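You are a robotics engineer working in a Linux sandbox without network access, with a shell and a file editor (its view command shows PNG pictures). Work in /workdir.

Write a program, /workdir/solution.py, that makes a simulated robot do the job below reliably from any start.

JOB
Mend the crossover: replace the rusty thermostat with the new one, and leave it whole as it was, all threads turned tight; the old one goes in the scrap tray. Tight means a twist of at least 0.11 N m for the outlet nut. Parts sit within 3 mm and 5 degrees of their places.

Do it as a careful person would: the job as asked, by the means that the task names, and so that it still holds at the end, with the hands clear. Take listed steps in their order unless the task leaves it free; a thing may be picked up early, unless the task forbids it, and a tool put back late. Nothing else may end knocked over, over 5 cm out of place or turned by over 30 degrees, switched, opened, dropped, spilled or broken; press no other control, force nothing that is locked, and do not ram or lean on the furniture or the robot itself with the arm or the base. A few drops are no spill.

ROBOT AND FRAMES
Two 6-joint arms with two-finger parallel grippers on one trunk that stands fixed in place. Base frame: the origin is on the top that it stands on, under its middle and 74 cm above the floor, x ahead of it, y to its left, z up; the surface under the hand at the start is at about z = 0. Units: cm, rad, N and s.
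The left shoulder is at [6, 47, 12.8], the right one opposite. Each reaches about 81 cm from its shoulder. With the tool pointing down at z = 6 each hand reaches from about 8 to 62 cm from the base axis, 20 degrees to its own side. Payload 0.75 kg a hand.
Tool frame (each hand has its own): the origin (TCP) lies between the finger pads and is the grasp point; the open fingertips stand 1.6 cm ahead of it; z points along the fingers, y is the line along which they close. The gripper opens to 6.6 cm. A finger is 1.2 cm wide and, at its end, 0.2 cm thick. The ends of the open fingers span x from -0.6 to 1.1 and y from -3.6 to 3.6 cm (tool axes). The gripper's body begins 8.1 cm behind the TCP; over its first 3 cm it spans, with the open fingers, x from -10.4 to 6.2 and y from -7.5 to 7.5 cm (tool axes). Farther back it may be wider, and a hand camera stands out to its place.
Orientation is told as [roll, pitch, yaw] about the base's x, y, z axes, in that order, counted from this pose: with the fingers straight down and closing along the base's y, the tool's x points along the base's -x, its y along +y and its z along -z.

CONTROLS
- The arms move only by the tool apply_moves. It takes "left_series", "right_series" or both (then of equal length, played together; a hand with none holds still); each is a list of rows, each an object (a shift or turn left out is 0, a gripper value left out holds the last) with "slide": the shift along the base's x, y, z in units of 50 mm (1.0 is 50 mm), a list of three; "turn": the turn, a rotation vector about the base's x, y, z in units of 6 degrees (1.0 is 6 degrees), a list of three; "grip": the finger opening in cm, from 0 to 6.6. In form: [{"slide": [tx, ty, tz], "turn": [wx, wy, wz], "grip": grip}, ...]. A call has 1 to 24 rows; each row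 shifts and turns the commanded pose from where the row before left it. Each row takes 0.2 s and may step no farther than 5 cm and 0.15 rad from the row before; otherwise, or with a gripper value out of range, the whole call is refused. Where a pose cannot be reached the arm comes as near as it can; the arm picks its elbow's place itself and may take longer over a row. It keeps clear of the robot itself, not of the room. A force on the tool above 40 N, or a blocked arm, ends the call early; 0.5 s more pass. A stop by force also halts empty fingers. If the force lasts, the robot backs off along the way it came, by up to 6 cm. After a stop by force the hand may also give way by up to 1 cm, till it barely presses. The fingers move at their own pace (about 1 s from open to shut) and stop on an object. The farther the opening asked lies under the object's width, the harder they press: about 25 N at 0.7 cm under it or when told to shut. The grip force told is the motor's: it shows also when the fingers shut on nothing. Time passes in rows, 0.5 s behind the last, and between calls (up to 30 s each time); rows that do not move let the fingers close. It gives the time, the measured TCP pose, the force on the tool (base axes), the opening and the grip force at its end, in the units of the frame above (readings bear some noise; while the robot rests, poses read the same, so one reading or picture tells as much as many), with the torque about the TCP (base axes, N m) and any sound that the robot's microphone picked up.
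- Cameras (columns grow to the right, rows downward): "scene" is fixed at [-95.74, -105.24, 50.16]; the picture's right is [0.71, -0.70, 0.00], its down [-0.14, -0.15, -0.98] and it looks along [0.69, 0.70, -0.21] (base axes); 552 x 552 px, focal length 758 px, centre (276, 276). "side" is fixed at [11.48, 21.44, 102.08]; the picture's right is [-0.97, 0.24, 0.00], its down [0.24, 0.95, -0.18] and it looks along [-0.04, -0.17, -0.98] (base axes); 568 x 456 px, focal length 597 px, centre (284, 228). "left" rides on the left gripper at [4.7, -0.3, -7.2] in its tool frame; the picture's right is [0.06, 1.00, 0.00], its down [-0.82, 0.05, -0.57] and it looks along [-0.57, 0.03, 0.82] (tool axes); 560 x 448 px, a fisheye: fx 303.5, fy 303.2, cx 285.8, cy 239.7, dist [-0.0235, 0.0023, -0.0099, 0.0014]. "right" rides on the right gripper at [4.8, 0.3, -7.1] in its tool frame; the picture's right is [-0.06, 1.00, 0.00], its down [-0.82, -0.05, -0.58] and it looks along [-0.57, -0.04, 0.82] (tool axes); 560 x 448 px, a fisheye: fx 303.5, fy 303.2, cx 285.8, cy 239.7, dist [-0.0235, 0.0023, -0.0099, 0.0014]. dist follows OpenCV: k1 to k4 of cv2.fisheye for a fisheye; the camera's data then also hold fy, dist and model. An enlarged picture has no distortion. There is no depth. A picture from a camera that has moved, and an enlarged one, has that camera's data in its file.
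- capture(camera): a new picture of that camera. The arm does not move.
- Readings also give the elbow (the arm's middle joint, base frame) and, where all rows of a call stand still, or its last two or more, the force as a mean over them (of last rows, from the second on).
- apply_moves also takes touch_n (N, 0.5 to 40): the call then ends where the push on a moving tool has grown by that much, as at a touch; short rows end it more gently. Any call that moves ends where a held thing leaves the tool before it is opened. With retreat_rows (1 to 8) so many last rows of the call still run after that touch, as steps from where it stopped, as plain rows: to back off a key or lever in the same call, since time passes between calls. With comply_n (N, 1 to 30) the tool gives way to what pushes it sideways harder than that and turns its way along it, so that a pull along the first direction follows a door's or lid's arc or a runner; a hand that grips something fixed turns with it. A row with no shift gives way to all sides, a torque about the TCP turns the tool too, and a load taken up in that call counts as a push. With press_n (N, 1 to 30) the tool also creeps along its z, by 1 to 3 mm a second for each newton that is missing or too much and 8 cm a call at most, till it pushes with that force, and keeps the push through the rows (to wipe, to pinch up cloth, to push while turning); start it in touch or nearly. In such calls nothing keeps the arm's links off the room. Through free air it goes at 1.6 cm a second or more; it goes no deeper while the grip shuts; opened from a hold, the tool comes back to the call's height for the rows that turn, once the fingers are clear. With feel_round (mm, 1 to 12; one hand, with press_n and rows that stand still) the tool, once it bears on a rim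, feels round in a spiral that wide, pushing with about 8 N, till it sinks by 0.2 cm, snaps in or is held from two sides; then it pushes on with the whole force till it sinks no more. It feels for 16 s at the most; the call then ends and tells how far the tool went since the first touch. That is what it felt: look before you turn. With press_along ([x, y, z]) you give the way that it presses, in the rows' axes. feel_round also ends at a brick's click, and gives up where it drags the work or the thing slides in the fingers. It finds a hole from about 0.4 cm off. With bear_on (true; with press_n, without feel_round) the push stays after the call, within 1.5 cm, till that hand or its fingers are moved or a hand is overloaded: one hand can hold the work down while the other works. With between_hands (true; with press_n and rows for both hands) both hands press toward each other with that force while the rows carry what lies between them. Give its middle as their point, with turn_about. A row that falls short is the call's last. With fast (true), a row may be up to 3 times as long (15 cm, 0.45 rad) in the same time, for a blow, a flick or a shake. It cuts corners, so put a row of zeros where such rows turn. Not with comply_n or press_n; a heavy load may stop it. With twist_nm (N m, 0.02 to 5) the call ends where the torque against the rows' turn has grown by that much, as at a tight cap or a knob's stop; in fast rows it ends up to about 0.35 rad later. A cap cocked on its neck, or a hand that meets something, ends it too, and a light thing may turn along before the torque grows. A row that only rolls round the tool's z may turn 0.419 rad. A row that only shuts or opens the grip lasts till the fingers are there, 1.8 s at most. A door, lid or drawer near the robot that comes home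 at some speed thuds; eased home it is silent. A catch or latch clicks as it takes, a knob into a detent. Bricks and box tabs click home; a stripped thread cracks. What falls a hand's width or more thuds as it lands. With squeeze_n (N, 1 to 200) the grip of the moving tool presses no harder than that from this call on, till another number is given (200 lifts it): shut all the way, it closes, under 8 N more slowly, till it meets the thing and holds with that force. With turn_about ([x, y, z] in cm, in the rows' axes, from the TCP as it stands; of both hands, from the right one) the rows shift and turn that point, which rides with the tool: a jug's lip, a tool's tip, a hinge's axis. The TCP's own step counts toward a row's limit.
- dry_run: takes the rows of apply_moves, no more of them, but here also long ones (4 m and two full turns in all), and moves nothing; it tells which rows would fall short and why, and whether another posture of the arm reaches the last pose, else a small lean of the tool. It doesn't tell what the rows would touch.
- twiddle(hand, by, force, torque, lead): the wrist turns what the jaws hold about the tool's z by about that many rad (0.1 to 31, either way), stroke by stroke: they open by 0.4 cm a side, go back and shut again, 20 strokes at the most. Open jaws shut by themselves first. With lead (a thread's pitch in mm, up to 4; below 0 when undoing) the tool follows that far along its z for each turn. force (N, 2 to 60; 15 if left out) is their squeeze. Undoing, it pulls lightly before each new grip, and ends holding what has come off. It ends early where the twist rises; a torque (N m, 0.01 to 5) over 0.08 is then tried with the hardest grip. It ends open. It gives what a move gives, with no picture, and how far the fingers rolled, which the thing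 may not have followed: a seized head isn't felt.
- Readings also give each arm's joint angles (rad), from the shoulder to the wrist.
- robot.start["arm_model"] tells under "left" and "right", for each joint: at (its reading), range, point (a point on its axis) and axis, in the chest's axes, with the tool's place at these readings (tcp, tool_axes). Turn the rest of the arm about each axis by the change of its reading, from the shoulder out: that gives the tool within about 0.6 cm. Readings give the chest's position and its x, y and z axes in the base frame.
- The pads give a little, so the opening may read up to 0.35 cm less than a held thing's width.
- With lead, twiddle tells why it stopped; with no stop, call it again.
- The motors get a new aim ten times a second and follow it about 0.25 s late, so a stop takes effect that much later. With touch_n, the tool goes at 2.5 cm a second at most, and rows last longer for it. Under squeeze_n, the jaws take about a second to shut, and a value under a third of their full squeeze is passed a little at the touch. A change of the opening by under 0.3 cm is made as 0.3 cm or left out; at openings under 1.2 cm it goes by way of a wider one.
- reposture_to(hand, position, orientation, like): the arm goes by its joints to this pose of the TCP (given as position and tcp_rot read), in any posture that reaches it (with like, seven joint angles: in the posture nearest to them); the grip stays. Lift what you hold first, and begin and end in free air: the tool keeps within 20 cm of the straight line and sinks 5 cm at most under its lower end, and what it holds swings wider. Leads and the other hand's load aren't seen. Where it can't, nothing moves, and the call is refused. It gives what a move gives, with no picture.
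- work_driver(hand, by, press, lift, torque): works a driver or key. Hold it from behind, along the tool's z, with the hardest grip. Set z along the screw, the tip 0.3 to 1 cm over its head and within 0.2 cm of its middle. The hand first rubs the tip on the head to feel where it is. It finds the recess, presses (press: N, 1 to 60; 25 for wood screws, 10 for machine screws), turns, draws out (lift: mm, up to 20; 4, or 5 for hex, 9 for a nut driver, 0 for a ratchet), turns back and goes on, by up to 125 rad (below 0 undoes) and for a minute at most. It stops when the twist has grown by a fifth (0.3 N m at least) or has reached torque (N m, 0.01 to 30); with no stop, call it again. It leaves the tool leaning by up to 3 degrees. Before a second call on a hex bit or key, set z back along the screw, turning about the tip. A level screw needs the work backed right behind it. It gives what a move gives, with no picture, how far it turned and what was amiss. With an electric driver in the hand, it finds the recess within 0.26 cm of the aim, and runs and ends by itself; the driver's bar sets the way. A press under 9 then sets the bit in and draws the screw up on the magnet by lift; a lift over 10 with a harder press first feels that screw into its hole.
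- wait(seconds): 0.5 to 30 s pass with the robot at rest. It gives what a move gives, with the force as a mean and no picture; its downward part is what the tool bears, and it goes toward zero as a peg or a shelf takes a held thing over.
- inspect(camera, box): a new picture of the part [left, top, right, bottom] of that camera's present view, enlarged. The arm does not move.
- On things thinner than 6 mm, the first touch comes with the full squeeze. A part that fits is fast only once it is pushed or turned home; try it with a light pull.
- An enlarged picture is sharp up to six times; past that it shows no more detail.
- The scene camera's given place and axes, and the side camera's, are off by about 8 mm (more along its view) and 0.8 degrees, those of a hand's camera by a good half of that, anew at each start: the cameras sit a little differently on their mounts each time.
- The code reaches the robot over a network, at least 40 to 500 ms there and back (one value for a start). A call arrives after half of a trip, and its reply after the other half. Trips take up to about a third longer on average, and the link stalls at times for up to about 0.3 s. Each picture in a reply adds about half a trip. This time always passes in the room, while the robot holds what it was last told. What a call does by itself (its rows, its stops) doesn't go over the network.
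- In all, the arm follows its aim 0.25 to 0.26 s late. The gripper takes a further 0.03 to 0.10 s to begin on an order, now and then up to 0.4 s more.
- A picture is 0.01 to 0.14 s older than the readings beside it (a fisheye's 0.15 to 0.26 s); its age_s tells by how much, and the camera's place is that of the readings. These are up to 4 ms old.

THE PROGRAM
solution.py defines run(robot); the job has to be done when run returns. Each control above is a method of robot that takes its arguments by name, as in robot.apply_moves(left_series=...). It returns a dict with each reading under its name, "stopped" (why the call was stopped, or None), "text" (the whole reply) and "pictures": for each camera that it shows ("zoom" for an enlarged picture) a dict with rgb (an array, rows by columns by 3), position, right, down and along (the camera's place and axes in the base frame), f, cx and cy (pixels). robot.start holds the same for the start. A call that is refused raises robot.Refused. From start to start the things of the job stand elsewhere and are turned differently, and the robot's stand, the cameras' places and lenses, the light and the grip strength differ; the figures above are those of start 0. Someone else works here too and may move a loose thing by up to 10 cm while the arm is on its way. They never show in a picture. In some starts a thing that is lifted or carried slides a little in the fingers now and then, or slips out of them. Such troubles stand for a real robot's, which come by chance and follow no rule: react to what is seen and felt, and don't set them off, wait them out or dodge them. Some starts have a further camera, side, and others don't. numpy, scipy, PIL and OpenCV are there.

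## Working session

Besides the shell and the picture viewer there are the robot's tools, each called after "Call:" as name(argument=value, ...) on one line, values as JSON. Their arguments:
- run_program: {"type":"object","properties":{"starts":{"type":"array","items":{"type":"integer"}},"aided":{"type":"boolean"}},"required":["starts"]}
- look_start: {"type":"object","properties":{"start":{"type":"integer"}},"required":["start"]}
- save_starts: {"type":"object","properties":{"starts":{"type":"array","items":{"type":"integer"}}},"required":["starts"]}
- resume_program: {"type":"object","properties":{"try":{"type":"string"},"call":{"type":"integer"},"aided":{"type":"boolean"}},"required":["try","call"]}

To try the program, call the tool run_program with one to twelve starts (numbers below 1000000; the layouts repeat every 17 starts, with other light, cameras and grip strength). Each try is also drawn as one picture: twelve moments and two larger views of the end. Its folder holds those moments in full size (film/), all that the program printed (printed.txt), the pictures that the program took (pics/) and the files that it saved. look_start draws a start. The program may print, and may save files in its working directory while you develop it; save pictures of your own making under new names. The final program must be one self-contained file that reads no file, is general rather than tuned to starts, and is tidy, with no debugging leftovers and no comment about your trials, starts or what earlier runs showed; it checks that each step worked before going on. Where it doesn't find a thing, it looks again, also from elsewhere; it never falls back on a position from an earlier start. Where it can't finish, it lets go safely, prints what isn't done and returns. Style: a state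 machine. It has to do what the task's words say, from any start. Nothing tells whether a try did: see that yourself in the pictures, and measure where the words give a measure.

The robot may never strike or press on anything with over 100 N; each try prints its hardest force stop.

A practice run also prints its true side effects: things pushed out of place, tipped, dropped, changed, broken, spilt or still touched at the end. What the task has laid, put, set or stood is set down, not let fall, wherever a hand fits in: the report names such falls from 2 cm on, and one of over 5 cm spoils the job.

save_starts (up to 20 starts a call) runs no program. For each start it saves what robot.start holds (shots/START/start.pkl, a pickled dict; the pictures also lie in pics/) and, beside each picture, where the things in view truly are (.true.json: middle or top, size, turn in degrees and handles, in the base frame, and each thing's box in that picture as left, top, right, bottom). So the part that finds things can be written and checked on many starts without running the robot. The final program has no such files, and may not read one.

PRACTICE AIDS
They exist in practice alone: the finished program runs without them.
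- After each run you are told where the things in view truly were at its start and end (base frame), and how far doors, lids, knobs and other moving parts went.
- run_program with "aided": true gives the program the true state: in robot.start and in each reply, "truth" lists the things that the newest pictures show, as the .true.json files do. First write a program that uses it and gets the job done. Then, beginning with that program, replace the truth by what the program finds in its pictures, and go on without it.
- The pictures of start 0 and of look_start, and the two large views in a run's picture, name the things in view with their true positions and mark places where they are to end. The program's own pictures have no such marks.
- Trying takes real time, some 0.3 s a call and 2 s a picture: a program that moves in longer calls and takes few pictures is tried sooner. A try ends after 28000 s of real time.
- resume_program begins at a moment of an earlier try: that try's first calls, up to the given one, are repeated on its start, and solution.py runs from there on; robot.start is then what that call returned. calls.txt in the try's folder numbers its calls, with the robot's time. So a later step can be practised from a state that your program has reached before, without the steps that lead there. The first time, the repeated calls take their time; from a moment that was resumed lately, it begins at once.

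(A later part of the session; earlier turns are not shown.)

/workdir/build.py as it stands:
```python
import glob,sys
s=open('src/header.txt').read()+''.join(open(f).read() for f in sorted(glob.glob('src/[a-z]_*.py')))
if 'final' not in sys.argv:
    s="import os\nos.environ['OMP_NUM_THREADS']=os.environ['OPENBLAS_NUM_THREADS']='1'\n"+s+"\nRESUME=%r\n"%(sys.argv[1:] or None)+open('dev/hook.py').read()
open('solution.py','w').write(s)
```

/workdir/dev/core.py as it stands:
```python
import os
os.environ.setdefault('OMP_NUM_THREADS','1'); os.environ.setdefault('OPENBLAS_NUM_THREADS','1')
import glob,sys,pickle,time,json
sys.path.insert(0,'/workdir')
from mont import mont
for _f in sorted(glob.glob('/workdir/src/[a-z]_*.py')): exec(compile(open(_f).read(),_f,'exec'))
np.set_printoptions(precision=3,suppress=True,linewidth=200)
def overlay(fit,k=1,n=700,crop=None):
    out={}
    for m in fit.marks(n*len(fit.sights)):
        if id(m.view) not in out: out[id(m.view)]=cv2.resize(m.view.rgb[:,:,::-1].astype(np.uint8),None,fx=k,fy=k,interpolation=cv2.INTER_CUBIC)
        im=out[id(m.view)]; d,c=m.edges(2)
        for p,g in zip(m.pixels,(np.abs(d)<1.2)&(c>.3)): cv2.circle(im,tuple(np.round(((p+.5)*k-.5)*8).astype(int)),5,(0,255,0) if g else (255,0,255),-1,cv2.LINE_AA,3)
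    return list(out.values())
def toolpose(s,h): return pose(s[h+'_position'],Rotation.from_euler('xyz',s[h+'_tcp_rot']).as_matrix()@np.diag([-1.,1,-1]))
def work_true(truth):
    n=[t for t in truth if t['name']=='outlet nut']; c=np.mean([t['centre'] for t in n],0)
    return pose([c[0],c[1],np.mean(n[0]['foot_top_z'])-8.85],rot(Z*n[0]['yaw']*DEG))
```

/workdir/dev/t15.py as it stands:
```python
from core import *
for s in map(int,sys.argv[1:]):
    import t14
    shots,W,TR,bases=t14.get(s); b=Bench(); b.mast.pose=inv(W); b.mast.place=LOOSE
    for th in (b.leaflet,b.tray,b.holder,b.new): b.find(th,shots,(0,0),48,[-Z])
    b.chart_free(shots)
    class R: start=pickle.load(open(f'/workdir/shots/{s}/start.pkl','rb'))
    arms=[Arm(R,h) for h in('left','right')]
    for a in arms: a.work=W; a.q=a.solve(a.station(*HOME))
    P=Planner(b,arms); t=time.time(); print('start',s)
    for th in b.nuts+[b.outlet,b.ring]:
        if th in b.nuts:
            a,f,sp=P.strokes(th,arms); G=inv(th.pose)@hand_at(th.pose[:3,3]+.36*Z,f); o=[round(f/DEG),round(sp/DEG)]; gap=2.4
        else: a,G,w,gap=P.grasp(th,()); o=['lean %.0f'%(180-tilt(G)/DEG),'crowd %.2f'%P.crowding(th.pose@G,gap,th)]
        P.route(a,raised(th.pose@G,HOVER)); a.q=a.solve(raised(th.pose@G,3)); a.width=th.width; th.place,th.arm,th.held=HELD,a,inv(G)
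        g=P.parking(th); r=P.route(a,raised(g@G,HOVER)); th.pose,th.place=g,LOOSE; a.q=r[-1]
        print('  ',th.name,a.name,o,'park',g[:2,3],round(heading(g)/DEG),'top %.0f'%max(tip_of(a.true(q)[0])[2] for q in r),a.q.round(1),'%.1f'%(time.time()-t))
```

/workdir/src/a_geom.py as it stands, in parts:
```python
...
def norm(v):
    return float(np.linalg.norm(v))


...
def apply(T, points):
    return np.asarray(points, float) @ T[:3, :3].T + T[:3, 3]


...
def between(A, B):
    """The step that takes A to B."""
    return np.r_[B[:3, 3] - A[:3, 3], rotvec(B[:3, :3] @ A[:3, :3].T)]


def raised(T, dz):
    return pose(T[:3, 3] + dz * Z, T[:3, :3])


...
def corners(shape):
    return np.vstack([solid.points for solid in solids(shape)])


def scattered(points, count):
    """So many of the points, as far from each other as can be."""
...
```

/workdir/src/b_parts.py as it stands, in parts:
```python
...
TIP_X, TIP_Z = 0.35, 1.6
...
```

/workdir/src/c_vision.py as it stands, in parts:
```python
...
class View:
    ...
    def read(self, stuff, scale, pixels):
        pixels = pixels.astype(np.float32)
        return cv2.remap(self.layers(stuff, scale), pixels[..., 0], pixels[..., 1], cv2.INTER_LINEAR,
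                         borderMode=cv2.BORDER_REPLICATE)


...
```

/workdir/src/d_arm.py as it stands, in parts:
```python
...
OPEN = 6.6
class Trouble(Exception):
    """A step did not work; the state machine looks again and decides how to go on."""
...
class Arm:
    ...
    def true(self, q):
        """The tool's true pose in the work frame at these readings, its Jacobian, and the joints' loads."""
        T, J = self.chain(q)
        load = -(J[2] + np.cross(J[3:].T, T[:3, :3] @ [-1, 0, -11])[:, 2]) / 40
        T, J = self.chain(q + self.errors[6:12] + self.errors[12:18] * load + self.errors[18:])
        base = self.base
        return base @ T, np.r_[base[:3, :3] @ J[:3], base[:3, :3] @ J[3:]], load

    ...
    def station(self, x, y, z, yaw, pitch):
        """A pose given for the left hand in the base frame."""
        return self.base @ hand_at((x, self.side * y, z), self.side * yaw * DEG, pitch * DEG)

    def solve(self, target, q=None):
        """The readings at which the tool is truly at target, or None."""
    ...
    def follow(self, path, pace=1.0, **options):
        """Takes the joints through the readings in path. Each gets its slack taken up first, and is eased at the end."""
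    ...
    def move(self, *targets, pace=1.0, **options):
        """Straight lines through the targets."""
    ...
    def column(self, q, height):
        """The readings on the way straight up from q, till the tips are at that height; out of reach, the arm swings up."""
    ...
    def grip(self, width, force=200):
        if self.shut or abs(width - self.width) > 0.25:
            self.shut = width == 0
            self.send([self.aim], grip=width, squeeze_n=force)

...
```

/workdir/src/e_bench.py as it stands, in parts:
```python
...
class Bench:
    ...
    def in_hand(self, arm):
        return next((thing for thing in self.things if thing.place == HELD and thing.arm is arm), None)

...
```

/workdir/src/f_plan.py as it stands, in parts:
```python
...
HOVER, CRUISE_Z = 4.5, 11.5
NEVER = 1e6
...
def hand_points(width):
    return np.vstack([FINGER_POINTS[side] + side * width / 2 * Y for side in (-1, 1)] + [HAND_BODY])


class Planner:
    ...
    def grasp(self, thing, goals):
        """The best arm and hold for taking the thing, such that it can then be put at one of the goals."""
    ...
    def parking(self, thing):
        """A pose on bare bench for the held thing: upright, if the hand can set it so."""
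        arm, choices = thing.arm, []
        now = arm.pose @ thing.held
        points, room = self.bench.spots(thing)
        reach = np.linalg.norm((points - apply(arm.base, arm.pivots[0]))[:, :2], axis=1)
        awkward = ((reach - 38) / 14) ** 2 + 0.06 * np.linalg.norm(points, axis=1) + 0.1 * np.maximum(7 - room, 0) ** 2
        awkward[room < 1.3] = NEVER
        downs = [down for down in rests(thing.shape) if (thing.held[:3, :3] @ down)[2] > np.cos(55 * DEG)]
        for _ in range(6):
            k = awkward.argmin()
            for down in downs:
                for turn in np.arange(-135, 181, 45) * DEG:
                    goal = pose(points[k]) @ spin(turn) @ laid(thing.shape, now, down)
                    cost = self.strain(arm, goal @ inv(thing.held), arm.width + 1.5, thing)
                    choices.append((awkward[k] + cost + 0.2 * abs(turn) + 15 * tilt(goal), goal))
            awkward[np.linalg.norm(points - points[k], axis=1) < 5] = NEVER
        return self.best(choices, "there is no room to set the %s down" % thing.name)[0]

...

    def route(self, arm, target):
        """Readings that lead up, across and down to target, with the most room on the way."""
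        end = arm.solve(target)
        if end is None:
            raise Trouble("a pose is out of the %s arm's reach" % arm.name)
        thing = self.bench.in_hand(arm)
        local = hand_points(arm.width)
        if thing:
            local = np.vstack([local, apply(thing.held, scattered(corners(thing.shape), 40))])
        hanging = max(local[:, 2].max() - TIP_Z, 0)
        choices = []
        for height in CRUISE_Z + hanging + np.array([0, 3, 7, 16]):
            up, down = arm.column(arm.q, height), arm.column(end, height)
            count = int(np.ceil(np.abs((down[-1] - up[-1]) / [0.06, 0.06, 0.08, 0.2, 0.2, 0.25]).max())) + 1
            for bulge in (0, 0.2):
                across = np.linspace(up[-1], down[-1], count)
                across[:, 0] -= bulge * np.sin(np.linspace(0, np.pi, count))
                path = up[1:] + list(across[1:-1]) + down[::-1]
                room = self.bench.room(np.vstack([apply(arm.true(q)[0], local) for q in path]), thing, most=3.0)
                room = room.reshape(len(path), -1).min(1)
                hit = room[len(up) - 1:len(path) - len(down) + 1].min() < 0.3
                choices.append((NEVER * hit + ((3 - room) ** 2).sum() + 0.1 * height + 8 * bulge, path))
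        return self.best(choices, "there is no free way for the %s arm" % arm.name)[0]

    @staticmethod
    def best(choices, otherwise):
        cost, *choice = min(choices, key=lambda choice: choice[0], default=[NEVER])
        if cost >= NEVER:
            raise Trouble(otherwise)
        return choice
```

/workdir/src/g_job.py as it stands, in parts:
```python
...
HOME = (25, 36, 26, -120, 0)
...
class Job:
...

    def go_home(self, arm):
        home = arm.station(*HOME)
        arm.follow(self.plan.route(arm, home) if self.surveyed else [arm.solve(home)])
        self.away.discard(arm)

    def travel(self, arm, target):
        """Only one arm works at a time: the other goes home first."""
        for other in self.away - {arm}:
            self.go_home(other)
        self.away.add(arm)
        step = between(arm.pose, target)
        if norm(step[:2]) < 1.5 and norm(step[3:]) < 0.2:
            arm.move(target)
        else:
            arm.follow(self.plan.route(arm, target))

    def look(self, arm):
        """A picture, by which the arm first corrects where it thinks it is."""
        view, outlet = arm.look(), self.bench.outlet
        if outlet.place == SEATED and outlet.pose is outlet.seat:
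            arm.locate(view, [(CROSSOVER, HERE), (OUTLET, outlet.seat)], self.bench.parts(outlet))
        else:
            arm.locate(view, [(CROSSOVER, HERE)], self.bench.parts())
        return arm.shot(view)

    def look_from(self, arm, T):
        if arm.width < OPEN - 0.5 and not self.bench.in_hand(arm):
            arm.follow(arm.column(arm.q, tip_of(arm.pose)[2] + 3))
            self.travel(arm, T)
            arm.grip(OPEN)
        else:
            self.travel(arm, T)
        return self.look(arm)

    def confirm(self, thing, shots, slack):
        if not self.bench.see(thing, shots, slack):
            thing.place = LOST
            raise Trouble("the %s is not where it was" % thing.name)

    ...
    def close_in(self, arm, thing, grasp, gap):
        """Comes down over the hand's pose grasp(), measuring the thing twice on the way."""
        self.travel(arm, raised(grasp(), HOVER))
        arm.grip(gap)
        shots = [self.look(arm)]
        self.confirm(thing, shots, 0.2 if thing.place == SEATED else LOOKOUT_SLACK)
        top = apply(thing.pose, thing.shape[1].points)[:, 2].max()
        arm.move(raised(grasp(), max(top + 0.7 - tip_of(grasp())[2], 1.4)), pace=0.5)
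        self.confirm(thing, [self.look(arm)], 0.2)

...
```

```bash
cd /workdir && python3 - <<'E'
s=open('src/f_plan.py').read()
i=s.index("    def route(self"); j=s.index("    @staticmethod")
s=s[:i]+'''    def route(self, arm, target, width):
        """Readings that lead up, and readings that lead on across and down to target with the jaws at that width."""
        end = arm.solve(target)
        if end is None:
            raise Trouble("a pose is out of the %s arm's reach" % arm.name)
        thing = self.bench.in_hand(arm)
        local = hand_points(width)
        if thing:
            local = np.vstack([local, apply(thing.held, scattered(corners(thing.shape), 40))])
        hanging = max(local[:, 2].max() - TIP_Z, 0)
        choices = []
        for height in CRUISE_Z + hanging + np.array([0, 3, 7, 16]):
            up, down = arm.column(arm.q, height), arm.column(end, height)
            count = int(np.ceil(np.abs((down[-1] - up[-1]) / [0.05, 0.05, 0.07, 0.2, 0.2, 0.2]).max())) + 1
            for bulge in (0, 0.2):
                across = np.linspace(up[-1], down[-1], count)
                across[:, 0] -= bulge * np.sin(np.linspace(0, np.pi, count))
                room = self.bench.room(np.vstack([apply(arm.true(q)[0], local) for q in across]), thing, most=3.0)
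                room = room.reshape(count, -1).min(1)
                cost = NEVER * (room.min() < 0.3) + ((3 - room) ** 2).sum() + 0.15 * height + 8 * bulge
                choices.append((cost, up[1:], list(across[1:-1]) + down[::-1]))
        return self.best(choices, "there is no free way for the %s arm" % arm.name)

'''+s[j:]
s=s.replace("((reach - 38) / 14) ** 2 + 0.06 * np.linalg.norm(points, axis=1) + 0.1 * np.maximum(7 - room, 0) ** 2","((reach - 38) / 14) ** 2 + 0.12 * np.linalg.norm(points, axis=1) + 0.2 * np.maximum(5 - room, 0) ** 2")
open('src/f_plan.py','w').write(s)
s=open('src/g_job.py').read()
i=s.index("    def go_home(self"); j=s.index("    def look(self")
s=s[:i]+'''    def go_home(self, arm):
        home = arm.station(*HOME)
        arm.follow(sum(self.plan.route(arm, home, arm.width), []) if self.surveyed else [arm.solve(home)])
        self.away.discard(arm)

    def travel(self, arm, target, width=None):
        """Only one arm works at a time: the other goes home first. The jaws take their new width high up."""
        for other in self.away - {arm}:
            self.go_home(other)
        self.away.add(arm)
        same_width = width is None or abs(width - arm.width) < 0.25
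        step = between(arm.pose, target)
        if same_width and norm(step[:2]) < 1.5 and norm(step[3:]) < 0.2:
            return arm.move(target)
        up, onward = self.plan.route(arm, target, arm.width if same_width else width)
        if same_width:
            return arm.follow(up + onward)
        if up:
            arm.follow(up)
        arm.grip(width)
        arm.follow(onward)

'''+s[j:]
i=s.index("    def look_from(self"); j=s.index("    def confirm(self")
s=s[:i]+'''    def look_from(self, arm, T):
        self.travel(arm, T, None if self.bench.in_hand(arm) else OPEN)
        return self.look(arm)

'''+s[j:]
s=s.replace('''        self.travel(arm, raised(grasp(), HOVER))
        arm.grip(gap)
''','''        self.travel(arm, raised(grasp(), HOVER), gap)
''')
open('src/g_job.py','w').write(s)
E
cd dev; sed -i 's/P.route(a,raised(th.pose@G,HOVER))/P.route(a,raised(th.pose@G,HOVER),gap)/; s/r=P.route(a,raised(g@G,HOVER))/r=P.route(a,raised(g@G,HOVER),a.width)[1]/' t15.py;  python3 t15.py 1 9 14 13 2
```

```text
start 1
   outlet nut right [90, 240] park [ 10. -11.] -15 top 15 [1.6 0.1 2.1 0.  1.  2.5] 0.7
   outlet nut left [210, 240] park [-20.   6.] 75 top 15 [ 1.1  0.1  2.  -0.   1.  -2.3] 1.3
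   water outlet right ['lean 0', 'crowd 0.00'] park [31. 24.] 0 top 30 [0.3 0.1 2.  0.  1.  0.3] 1.9
   seal ring right ['lean 0', 'crowd 0.64'] park [ 15. -17.] 0 top 16 [ 1.9 -0.   2.2  0.   1.   0.4] 2.6
start 9
   outlet nut left [90, 240] park [  5. -16.] 30 top 15 [ 1.1  0.3  1.8 -0.   1.1 -1.9] 0.6
   outlet nut right [210, 180] park [ -8. -11.] 30 top 15 [1.2 0.5 1.5 0.  1.2 2.1] 1.2
   water outlet left ['lean 20', 'crowd 0.00'] park [ 14. -14.] 0 top 15 [ 0.9  0.1  2.   0.3  1.2 -2.3] 2.0
   seal ring left ['lean 0', 'crowd 0.64'] park [  0. -11.] 0 top 15 [ 1.2  0.4  1.5 -0.   1.2 -0.2] 2.6
start 14
   outlet nut left [90, 240] park [ 5. 13.] 30 top 19 [ 1.6  0.   2.1 -0.   1.  -1.7] 0.7
   outlet nut left [150, 120] park [  4. -15.] 30 top 15 [ 0.9  0.4  1.6 -0.   1.2 -1.3] 1.3
   water outlet left ['lean 0', 'crowd 0.00'] park [ -7. -15.] 0 top 17 [ 1.1  0.7  1.  -0.   1.4 -2.2] 2.1
   seal ring left ['lean 0', 'crowd 0.64'] park [ 21. -17.] 0 top 15 [ 0.6  0.2  1.8 -0.   1.1 -1.1] 2.9
start 13
   outlet nut right [90, 180] park [ 7. 12.] -60 top 19 [1.  0.4 1.6 0.  1.2 2.5] 0.6
   outlet nut left [210, 240] park [-9. 13.] -15 top 15 [1.1 0.4 1.5 0.  1.2 2.5] 1.3
   water outlet right ['lean 0', 'crowd 0.00'] park [41. 16.] 0 top 21 [ 0.2 -0.   2.1  0.   1.   0.1] 1.9
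   seal ring right ['lean 0', 'crowd 0.64'] park [23.  7.] 0 top 13 [ 0.9 -0.1  2.2 -0.   1.  -0.8] 2.6
start 2
   outlet nut right [90, 180] park [ 11. -11.] 30 top 15 [1.5 0.1 2.  0.  1.  1.4] 0.6
   outlet nut left [210, 240] park [ -8. -10.] -60 top 15 [1.5 0.3 1.8 0.  1.1 2. ] 1.4
   water outlet left ['lean 0', 'crowd 0.00'] park [-24.  18.] 0 top 21 [0.6 0.2 1.8 0.  1.1 0.7] 1.9
   seal ring left ['lean 0', 'crowd 0.64'] park [-14. -19.] -45 top 30 [ 1.8  0.1  2.  -0.   1.  -0.5] 2.7
```

```bash
cd /workdir && python3 build.py && python3 -c "import runpy; runpy.run_path('solution.py')"
```

```text
(no output)
```

Call:
run_program(starts=[2,9,7], aided=true)

```text
start 2: the program ran to its end; ended at 1041 s after 407 calls; force stops 0; side effects: none; picture: runs/025_start2/film.png
truly, at the start (base frame, cm): new thermostat middle [18.8, -18.9, 2.4], turned 95.0 degrees; water outlet middle [20.2, -0.5, 11.3], turned -88.0 degrees; outlet nut middle [19.4, 5.0, 8.8], turned -88.0 degrees; outlet nut middle [19.9, -6.2, 8.8], turned -88.0 degrees; scrap top [15.1, 28.3, 0.4], turned -88.0 degrees; thermostat leaflet middle [47.6, -6.6, 13.2], turned -75.0 degrees; thermostat holder middle [16.2, -27.7, 1.6], turned -88.0 degrees; scrap tray middle [15.1, 28.3, 1.7], turned -88.0 degrees
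truly, at the end (base frame, cm): new thermostat middle [18.8, -18.9, 2.4], turned 95.0 degrees; outlet seal middle [0.6, 13.2, 0.5], turned -130.0 degrees; water outlet middle [37.2, 23.9, 4.3], turned -88.0 degrees; outlet nut middle [9.6, 7.2, 0.5], turned 32.0 degrees; outlet nut middle [9.2, -11.4, 0.5], turned 90.0 degrees; rusty thermostat middle [14.7, 28.8, 2.8], turned -86.0 degrees; scrap top [15.1, 28.3, 0.4], turned -88.0 degrees; thermostat holder middle [16.2, -27.7, 1.6], turned -88.0 degrees; scrap tray middle [15.1, 28.3, 1.7], turned -88.0 degrees; thermostat leaflet middle [47.6, -6.6, 13.2], turned -75.0 degrees
take: the rusty thermostat is not where it was
search: the rusty thermostat was not found
search: the rusty thermostat was not found
search: a pose is out of the left arm's reach
search: the rusty thermostat was not found
search: the rusty thermostat was not found
search: a pose is out of the left arm's reach
take: the rusty thermostat was not made out in the hand
scrap: the rusty thermostat is not where it was
search: the rusty thermostat was not found
take: no hand can get at the rusty thermostat
take: no hand can get at the rusty thermostat
take: no hand can get at the rusty thermostat
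take: no hand can get at the rusty thermostat
Not done: the rusty thermostat is not in the scrap tray; the new thermostat is not in its place; the seal ring is not in its place; the water outlet is not in its place; an outlet nut is not tight; an outlet nut is not tight.

start 9: the program ran to its end; ended at 661 s after 269 calls; force stops 0; side effects: none; picture: runs/025_start9/film.png
truly, at the start (base frame, cm): new thermostat middle [20.8, 36.2, 2.2], turned -159.0 degrees; water outlet middle [8.7, 3.1, 11.2], turned 98.0 degrees; outlet nut middle [10.1, -2.3, 8.7], turned 98.0 degrees; outlet nut middle [8.5, 8.7, 8.7], turned 98.0 degrees; scrap top [16.7, -25.1, 0.2], turned 98.0 degrees; thermostat holder middle [10.1, 30.6, 1.4], turned 98.0 degrees; scrap tray middle [16.7, -25.1, 1.5], turned 98.0 degrees
truly, at the end (base frame, cm): new thermostat middle [20.8, 36.2, 2.2], turned -159.0 degrees; outlet seal middle [-5.5, 11.7, 0.3], turned -171.0 degrees; water outlet middle [24.1, 2.3, 4.2], turned 97.0 degrees; outlet nut middle [22.1, -9.4, 0.4], turned -82.0 degrees; outlet nut middle [19.0, 12.7, 0.4], turned -21.0 degrees; rusty thermostat middle [9.2, 3.2, 6.4], turned 98.0 degrees; scrap top [16.7, -25.1, 0.2], turned 98.0 degrees; scrap tray middle [16.7, -25.1, 1.5], turned 98.0 degrees; thermostat holder middle [10.1, 30.6, 1.4], turned 98.0 degrees
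take: the rusty thermostat is not where it was
search: the rusty thermostat was not found
take: no hand can get at the rusty thermostat
take: no hand can get at the rusty thermostat
take: no hand can get at the rusty thermostat
take: no hand can get at the rusty thermostat
take: no hand can get at the rusty thermostat
take: no hand can get at the rusty thermostat
Not done: the rusty thermostat is not in the scrap tray; the new thermostat is not in its place; the seal ring is not in its place; the water outlet is not in its place; an outlet nut is not tight; an outlet nut is not tight.

start 7: the program ran to its end; ended at 939 s after 378 calls; force stops 0; side effects: none; picture: runs/025_start7/film.png
truly, at the start (base frame, cm): new thermostat middle [27.7, -18.8, 1.6], turned 71.0 degrees; water outlet middle [17.9, -5.3, 10.7], turned -95.0 degrees; outlet nut middle [17.8, 0.3, 8.2], turned -95.0 degrees; outlet nut middle [16.9, -10.8, 8.2], turned -95.0 degrees; scrap top [16.3, 24.0, -0.3], turned -95.0 degrees; thermostat leaflet middle [45.0, -9.4, 12.6], turned -104.0 degrees; scrap tray middle [16.3, 24.0, 1.0], turned -95.0 degrees; thermostat holder middle [10.7, -31.8, 0.9], turned -95.0 degrees
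truly, at the end (base frame, cm): new thermostat middle [27.7, -18.8, 1.6], turned 71.0 degrees; outlet seal middle [29.1, -10.3, -0.2], turned -140.0 degrees; water outlet middle [29.4, -38.2, 3.7], turned -95.0 degrees; outlet nut middle [30.4, 5.8, -0.1], turned 146.0 degrees; outlet nut middle [7.7, -14.5, -0.1], turned 145.0 degrees; rusty thermostat middle [18.3, -1.9, 8.7], turned -96.0 degrees; scrap top [16.3, 24.0, -0.3], turned -95.0 degrees; thermostat holder middle [10.7, -31.8, 0.9], turned -95.0 degrees; scrap tray middle [16.3, 24.0, 1.0], turned -95.0 degrees; thermostat leaflet middle [45.0, -9.4, 12.6], turned -104.0 degrees
take: the rusty thermostat is not where it was
scrap: stopped in row 11 (left hand): the held thing left the tool; the commanded pose is now the measured one
scrap: the rusty thermostat was not made out in the hand
search: the rusty thermostat was not found
search: the rusty thermostat was not found
search: a pose is out of the left arm's reach
search: the rusty thermostat was not found
search: the rusty thermostat was not found
search: a pose is out of the left arm's reach
search: the rusty thermostat was not found
Not done: the rusty thermostat is not in the scrap tray; the new thermostat is not in its place; the seal ring is not in its place; the water outlet is not in its place; an outlet nut is not tight; an outlet nut is not tight.
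```

```bash
cd /workdir && wc -l src/* dev/*.py && cat src/header.txt src/a_geom.py src/b_parts.py
```

```text
   185 src/a_geom.py
    83 src/b_parts.py
   337 src/c_vision.py
   320 src/d_arm.py
   201 src/e_bench.py
   128 src/f_plan.py
   421 src/g_job.py
     6 src/header.txt
    18 dev/band.py
   105 dev/calib.py
    18 dev/core.py
    40 dev/dims.py
    55 dev/exp.py
    34 dev/exp_insert.py
    15 dev/fit1.py
    48 dev/fit2.py
    34 dev/fit3.py
    28 dev/fit4.py
   105 dev/hook.py
    30 dev/mini.py
    28 dev/rec.py
    30 dev/shapes.py
    11 dev/t.py
    10 dev/t10.py
    26 dev/t11.py
    24 dev/t12.py
    22 dev/t13.py
    14 dev/t14.py
    17 dev/t15.py
    24 dev/t2.py
    21 dev/t3.py
     7 dev/t4.py
    10 dev/t5.py
    16 dev/t6.py
    19 dev/t7.py
    18 dev/t8.py
     9 dev/t9.py
  2517 total
"""Replaces the rusty thermostat of a coolant crossover.

The nuts, the outlet and the seal ring come off and are set on bare bench, the rusty thermostat goes in the scrap
tray, and the new one, the ring, the outlet and the nuts go back on. Everything is found by fitting the parts'
shapes to pictures from the hands' cameras. Lengths are in cm.
"""
import time
from collections import Counter
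from dataclasses import dataclass

import cv2
import numpy as np
from scipy.spatial import ConvexHull
from scipy.spatial.transform import Rotation

X, Y, Z = np.eye(3)
DEG = np.pi / 180


# ---------------------------------------------------------------- poses (4 x 4, cm)

def unit(v):
    v = np.asarray(v, float)
    return v / np.maximum(np.linalg.norm(v, axis=-1, keepdims=True), 1e-12)


def norm(v):
    return float(np.linalg.norm(v))


def rot(vector):
    return Rotation.from_rotvec(np.array(vector, float)).as_matrix()


def rotvec(matrix):
    return Rotation.from_matrix(matrix[:3, :3]).as_rotvec()


def pose(p=(0, 0, 0), R=np.eye(3)):
    T = np.eye(4)
    T[:3, :3], T[:3, 3] = R, p
    return T


def inv(T):
    return pose(-T[:3, :3].T @ T[:3, 3], T[:3, :3].T)


def apply(T, points):
    return np.asarray(points, float) @ T[:3, :3].T + T[:3, 3]


def nudged(T, step):
    """T shifted by step[:3] and turned about its own origin by step[3:], in the outer frame's axes."""
    return pose(T[:3, 3] + step[:3], rot(step[3:]) @ T[:3, :3])


def between(A, B):
    """The step that takes A to B."""
    return np.r_[B[:3, 3] - A[:3, 3], rotvec(B[:3, :3] @ A[:3, :3].T)]


def raised(T, dz):
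    return pose(T[:3, 3] + dz * Z, T[:3, :3])


def spin(angle):
    return pose(R=rot(Z * angle))


def heading(T):
    return float(np.arctan2(T[1, 0], T[0, 0]))


def tilt(T):
    return float(np.arccos(np.clip(T[2, 2], -1, 1)))


def wrap(angle, period=2 * np.pi):
    return (angle + period / 2) % period - period / 2


# ---------------------------------------------------------------- shapes

def circle(r, z, x=0.0, y=0.0, n=32):
    a = np.arange(n) * 2 * np.pi / n
    r *= 1 + (np.pi / n) ** 2 / 3 * (n > 8)
    return np.c_[x + r * np.cos(a), y + r * np.sin(a), np.full(n, float(z))]


def lathe(profile, x=0.0, y=0.0, n=32):
    return np.vstack([circle(r, z, x, y, n) for r, z in profile])


def box(xs, ys, zs):
    return np.array([[x, y, z] for x in xs for y in ys for z in zs], float)


class Solid:
    """A convex piece of a part. Its outline shows against other stuff; its sharp edges may show, too."""

    def __init__(self, points, stuff, creases=False, shown=True):
        self.points, self.stuff, self.shown = np.asarray(points, float), stuff, shown
        hull = ConvexHull(self.points)
        self.planes = np.unique(hull.equations.round(5), axis=0)
        self.middle = (self.points.min(0) + self.points.max(0)) / 2
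        self.radius = np.linalg.norm(self.points - self.middle, axis=1).max()
        face, k = np.nonzero(hull.neighbors > np.arange(len(hull.simplices))[:, None])
        n1, n2 = hull.equations[face, :3], hull.equations[hull.neighbors[face, k], :3]
        bend = (n1 * n2).sum(1)
        real = bend < 0.99999
        self.ends = np.c_[hull.simplices[face, (k + 1) % 3], hull.simplices[face, (k + 2) % 3]][real]
        self.n1, self.n2, self.sharp = n1[real], n2[real], (bend[real] < 0.8) & creases
        self.wired = {}

    def wires(self, step):
        """Points along all its edges."""
        if step not in self.wired:
            lines = [np.linspace(a, b, int(norm(a - b) / step) + 2)[1:-1] for a, b in self.points[self.ends]]
            self.wired[step] = np.vstack([self.points] + lines)
        return self.wired[step]

    def edges(self, eye):
        """Ends of the edges seen from eye, the way outward from each, and whether it is an outline."""
        to_eye = eye - self.points[self.ends[:, 0]]
        front1, front2 = (self.n1 * to_eye).sum(1) > 0, (self.n2 * to_eye).sum(1) > 0
        outline = front1 != front2
        keep = outline | (self.sharp & front1)
        ends = self.ends[keep]
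        return ends, self.points[ends[:, 0]] - self.points.mean(0), outline[keep]

    def hides(self, eye, points, margin=-0.02):
        rays = points - eye
        hidden = np.zeros(len(points), bool)
        near = np.linalg.norm(np.cross(unit(rays), self.middle - eye), axis=1) < self.radius + max(margin, 0)
        if near.any():
            rate = rays[near] @ self.planes[:, :3].T
            rate[np.abs(rate) < 1e-9] = 1e-9
            t = (margin - self.planes[:, 3] - self.planes[:, :3] @ eye) / rate
            hidden[near] = np.where(rate < 0, t, 0).max(1).clip(0) < np.where(rate > 0, t, 1).min(1).clip(None, 1)
        return hidden


class Rim:
    """A closed line on a part's surface, such as the mouth of a hole; it is seen from the side that it faces."""
    shown = True

    def __init__(self, points, stuff=None, facing=Z):
        self.points, self.stuff, self.facing = np.asarray(points, float), stuff, np.asarray(facing, float)

    def edges(self, eye):
        i = np.arange(len(self.points))
        i = i[unit(eye - self.points) @ self.facing > 0.15]
        return np.c_[i, (i + 1) % len(self.points)], self.points.mean(0) - self.points[i], np.ones(len(i), bool)


def solids(shape):
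    return [piece for piece in shape if isinstance(piece, Solid)]


def corners(shape):
    return np.vstack([solid.points for solid in solids(shape)])


def scattered(points, count):
    """So many of the points, as far from each other as can be."""
    chosen, gap = [], np.linalg.norm(points - points.mean(0), axis=1) + 1e3
    for _ in range(count):
        chosen.append(points[gap.argmax()])
        gap = np.minimum(gap, np.linalg.norm(points - chosen[-1], axis=1))
    return np.array(chosen)


def rests(shape):
    """The ways, in its own frame, that can point down when a part lies still; its foot comes first."""
    hull = ConvexHull(corners(shape))
    middle = np.average([solid.middle for solid in solids(shape)], 0, [ConvexHull(solid.points).volume for solid in solids(shape)])
    ways, heights = hull.equations[:, :3], -hull.equations @ np.r_[middle, 1]
    found = [-Z]
    for k in np.argsort(heights):
        if heights[k] < heights[ways @ ways[k] > np.cos(14 * DEG)].min() + 0.02 and max(found @ ways[k]) < np.cos(40 * DEG):
            leaning = unit(ways[k] + 0.2 * np.cross(ways[k], unit(box((-1, 0, 1), (-1, 0, 1), (-1, 1)))))
            if ((hull.points - middle) @ leaning.T).max(0).min() > heights[k] - 0.02:
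                found.append(ways[k])
    return found


def laid(shape, T, down):
    """The part tipped from the pose T till that way points down, and laid on the bench at the origin."""
    R = Rotation.align_vectors(-Z, T[:3, :3] @ down)[0].as_matrix() @ T[:3, :3]
    return pose(-Z * (corners(shape) @ R[2]).min(), R)


# ---------------------------------------------------------------- the parts
# The work frame lies on the bench under the bore: x runs through the studs, y the way the spout leans.

STUD_X, STUD_Z, FACE_Z, SEAT_Z = 5.6, 9.23, 7.0, 8.3
HERE = np.eye(4)


def flange(bottom, top):
    return np.vstack([lathe([(r, bottom), (r, top - 0.08), (r - 0.08, top)], x, 0, n)
                      for r, x, n in ((3.49, 0, 48), (1.19, STUD_X, 24), (1.19, -STUD_X, 24))])


def crossover_shape():
    def bolt(x, y, z):
        return Solid(lathe([(0.48, z), (0.48, z + 0.25), (0.39, z + 0.32)], x, y, 16), "metal")

    shape = [Solid(box((-16, 16), (-5, 6.97), (0, 1.0)), "wood"),
             Solid(lathe([(2.72, 1), (2.72, 5.9)]), "metal"), Solid(flange(5.8, FACE_Z), "metal"),
             Rim(circle(2.75, FACE_Z + 0.01))]
    for side in (-1, 1):
        foot = [lathe([(1.39, 1), (1.39, 2.06)], side * x, y, 24) for x in (11.46, 13.38) for y in (-1.2, 3.98)]
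        section = circle(1.55, 0, n=24)[:, [2, 0, 1]]
        shape += [Solid(np.vstack(foot), "metal"),
                  Solid(lathe([(2.09, 2), (2.09, 4.5), (1.5, 5.35)], side * 12.41, 1.4), "metal"),
                  Solid(np.vstack([section + [0, 0.12, 3.74], section + [side * 12.41, 1.4, 3.91]]), "metal", shown=False),
                  Solid(lathe([(0.375, FACE_Z), (0.375, 9.03), (0.28, STUD_Z)], side * STUD_X, 0, 16), "black"),
                  bolt(side * 6.91, -3.86, 1.02), bolt(side * 6.91, 5.82, 1.02),
                  bolt(side * 12.42, -1.52, 2.06), bolt(side * 12.42, 4.47, 2.06)]
    return shape


SPOUT = pose((0, 0.04, 3.085), rot(-X * 0.619))
CROSSOVER = crossover_shape()
OUTLET = [Solid(flange(0, 1.28), "black"),
          Solid(lathe([(2.45, 1.2), (2.45, 3.19), (2.28, 3.7), (1.9, 4.25)]), "black"),
          Solid(apply(SPOUT, lathe([(1.64, 0), (1.64, 5.66)])), "black"),
          Solid(apply(SPOUT, lathe([(1.71, 5.13), (1.71, 5.33)])), "black"),
          Rim(circle(0.49, 1.28, STUD_X, n=16)), Rim(circle(0.49, 1.28, -STUD_X, n=16))]
NUT = [Solid(lathe([(0.845, 0), (0.845, 0.13)]), "brass"),
       Solid(lathe([(0.765, 0.08), (0.765, 1.1)], n=6), "brass", creases=True), Rim(circle(0.395, 1.1), "brass")]
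RING = [Solid(lathe([(2.66, 0), (2.66, 1.0)], n=40), "red"), Rim(circle(2.13, 1.0), "red"), Rim(circle(2.13, 0), "red", -Z)]
TRAY = [Solid(np.vstack([lathe([(1.2, 0), (1.2, 3.4)], x, y, 16) for x in (-6.3, 6.3) for y in (-5.3, 5.3)]), "red")]
HOLDER = [Solid(box((-4, 4), (-4, 4), (0, 3.2)), "wood", creases=True)]
LEAFLET = [Solid(np.vstack([box((-21, 21), (-9.65, -9.4), [0]), box((-21, 21), (-3.75, -3.5), [10])]), "paper"),
           Solid(np.vstack([box((-21.1, 21.1), (-4.3, 8.4), [9.3]), box((-21.1, 21.1), [6], [26.5])]), "paper", shown=False),
           Solid(np.vstack([box((-20.8, 20.8), (-9.3, 9.65), [0]), box((-20.8, 20.8), (-3.5, 8.4), [10])]), "paper", shown=False)]
WHOLE = CROSSOVER + [Solid(solid.points + FACE_Z * Z, solid.stuff) for solid in solids(OUTLET)]


def thermostat_shape(stuff):
    bridge = np.vstack([box((-x, x), (-0.6, 0.6), [z]) for x, z in ((1.5, 3.1), (1.3, 4.4), (0.8, 4.8))])
    return [Solid(lathe([(2.7, 2.5), (2.7, 2.65)], n=40), stuff), Solid(bridge, stuff, creases=True),
            Solid(lathe([(1.8, 2.65), (1.7, 3.1)]), stuff, creases=True),
            Solid(lathe([(0.75, 0), (1.4, 0.3), (1.4, 0.5)]), None),
            Solid(lathe([(1.42, 0.45), (1.42, 2.5)], n=16), stuff, shown=False)]


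RUSTY, SHINY = thermostat_shape("rust"), thermostat_shape("metal")


def finger_shape(side):
    def section(z, grown=0.0):
        up = (TIP_Z - z) / 5.225
        return box((TIP_X - 0.5 - 1.87 * up - grown, TIP_X + 0.5 + 1.01 * up + grown),
                   side * np.array([0.527 * up - 0.008 - grown, 0.165 + 2.396 * up + grown]), [z])

    return [Solid(np.vstack([section(TIP_Z), section(-2.6)]), "black"),
            Solid(np.vstack([section(-2.4, 0.05), section(-4.6, 0.6), section(-4.6, 0.6) - 3.5 * Z]), "black", shown=False)]


TIP_X, TIP_Z = 0.35, 1.6
FINGERS = {side: finger_shape(side) for side in (-1, 1)}
HAND_BODY = np.vstack([box(np.linspace(-2.5, 2.5, 4), np.linspace(-7.5, 7.5, 10), (-8.1, -11)),
                       box((3, 4.7, 6.3), (-1.6, 0, 1.6), (-6.4, -8.2, -10)),
                       box(np.linspace(-10.6, -4, 5), (-2.2, 0, 2.2), (-9.5, -12.2, -15)),
                       lathe([(4.5, z) for z in (-13, -17, -21)], n=12)])
MAST = [Solid(lathe([(5, 0), (5, 4.05)]), "metal", creases=True), Solid(lathe([(3.4, 4), (3.4, 10)]), "black", shown=False),
        Solid(np.vstack([circle(1.65, 10, -0.2), circle(1.65, 50, -12.3)]), "black")]
TRUNK = [Solid(np.vstack([circle(2.2, 10, 0.4), circle(2.2, 50, -12)]), "black")] + [
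    Solid(points + [6, y, 0], "black") for y in (-47, 47)
    for points in (box((-24, 12), (-12, 12), (0, 1)), lathe([(11, 0), (11, 3)]), lathe([(7.5, 0), (7.5, 19)]))]
```

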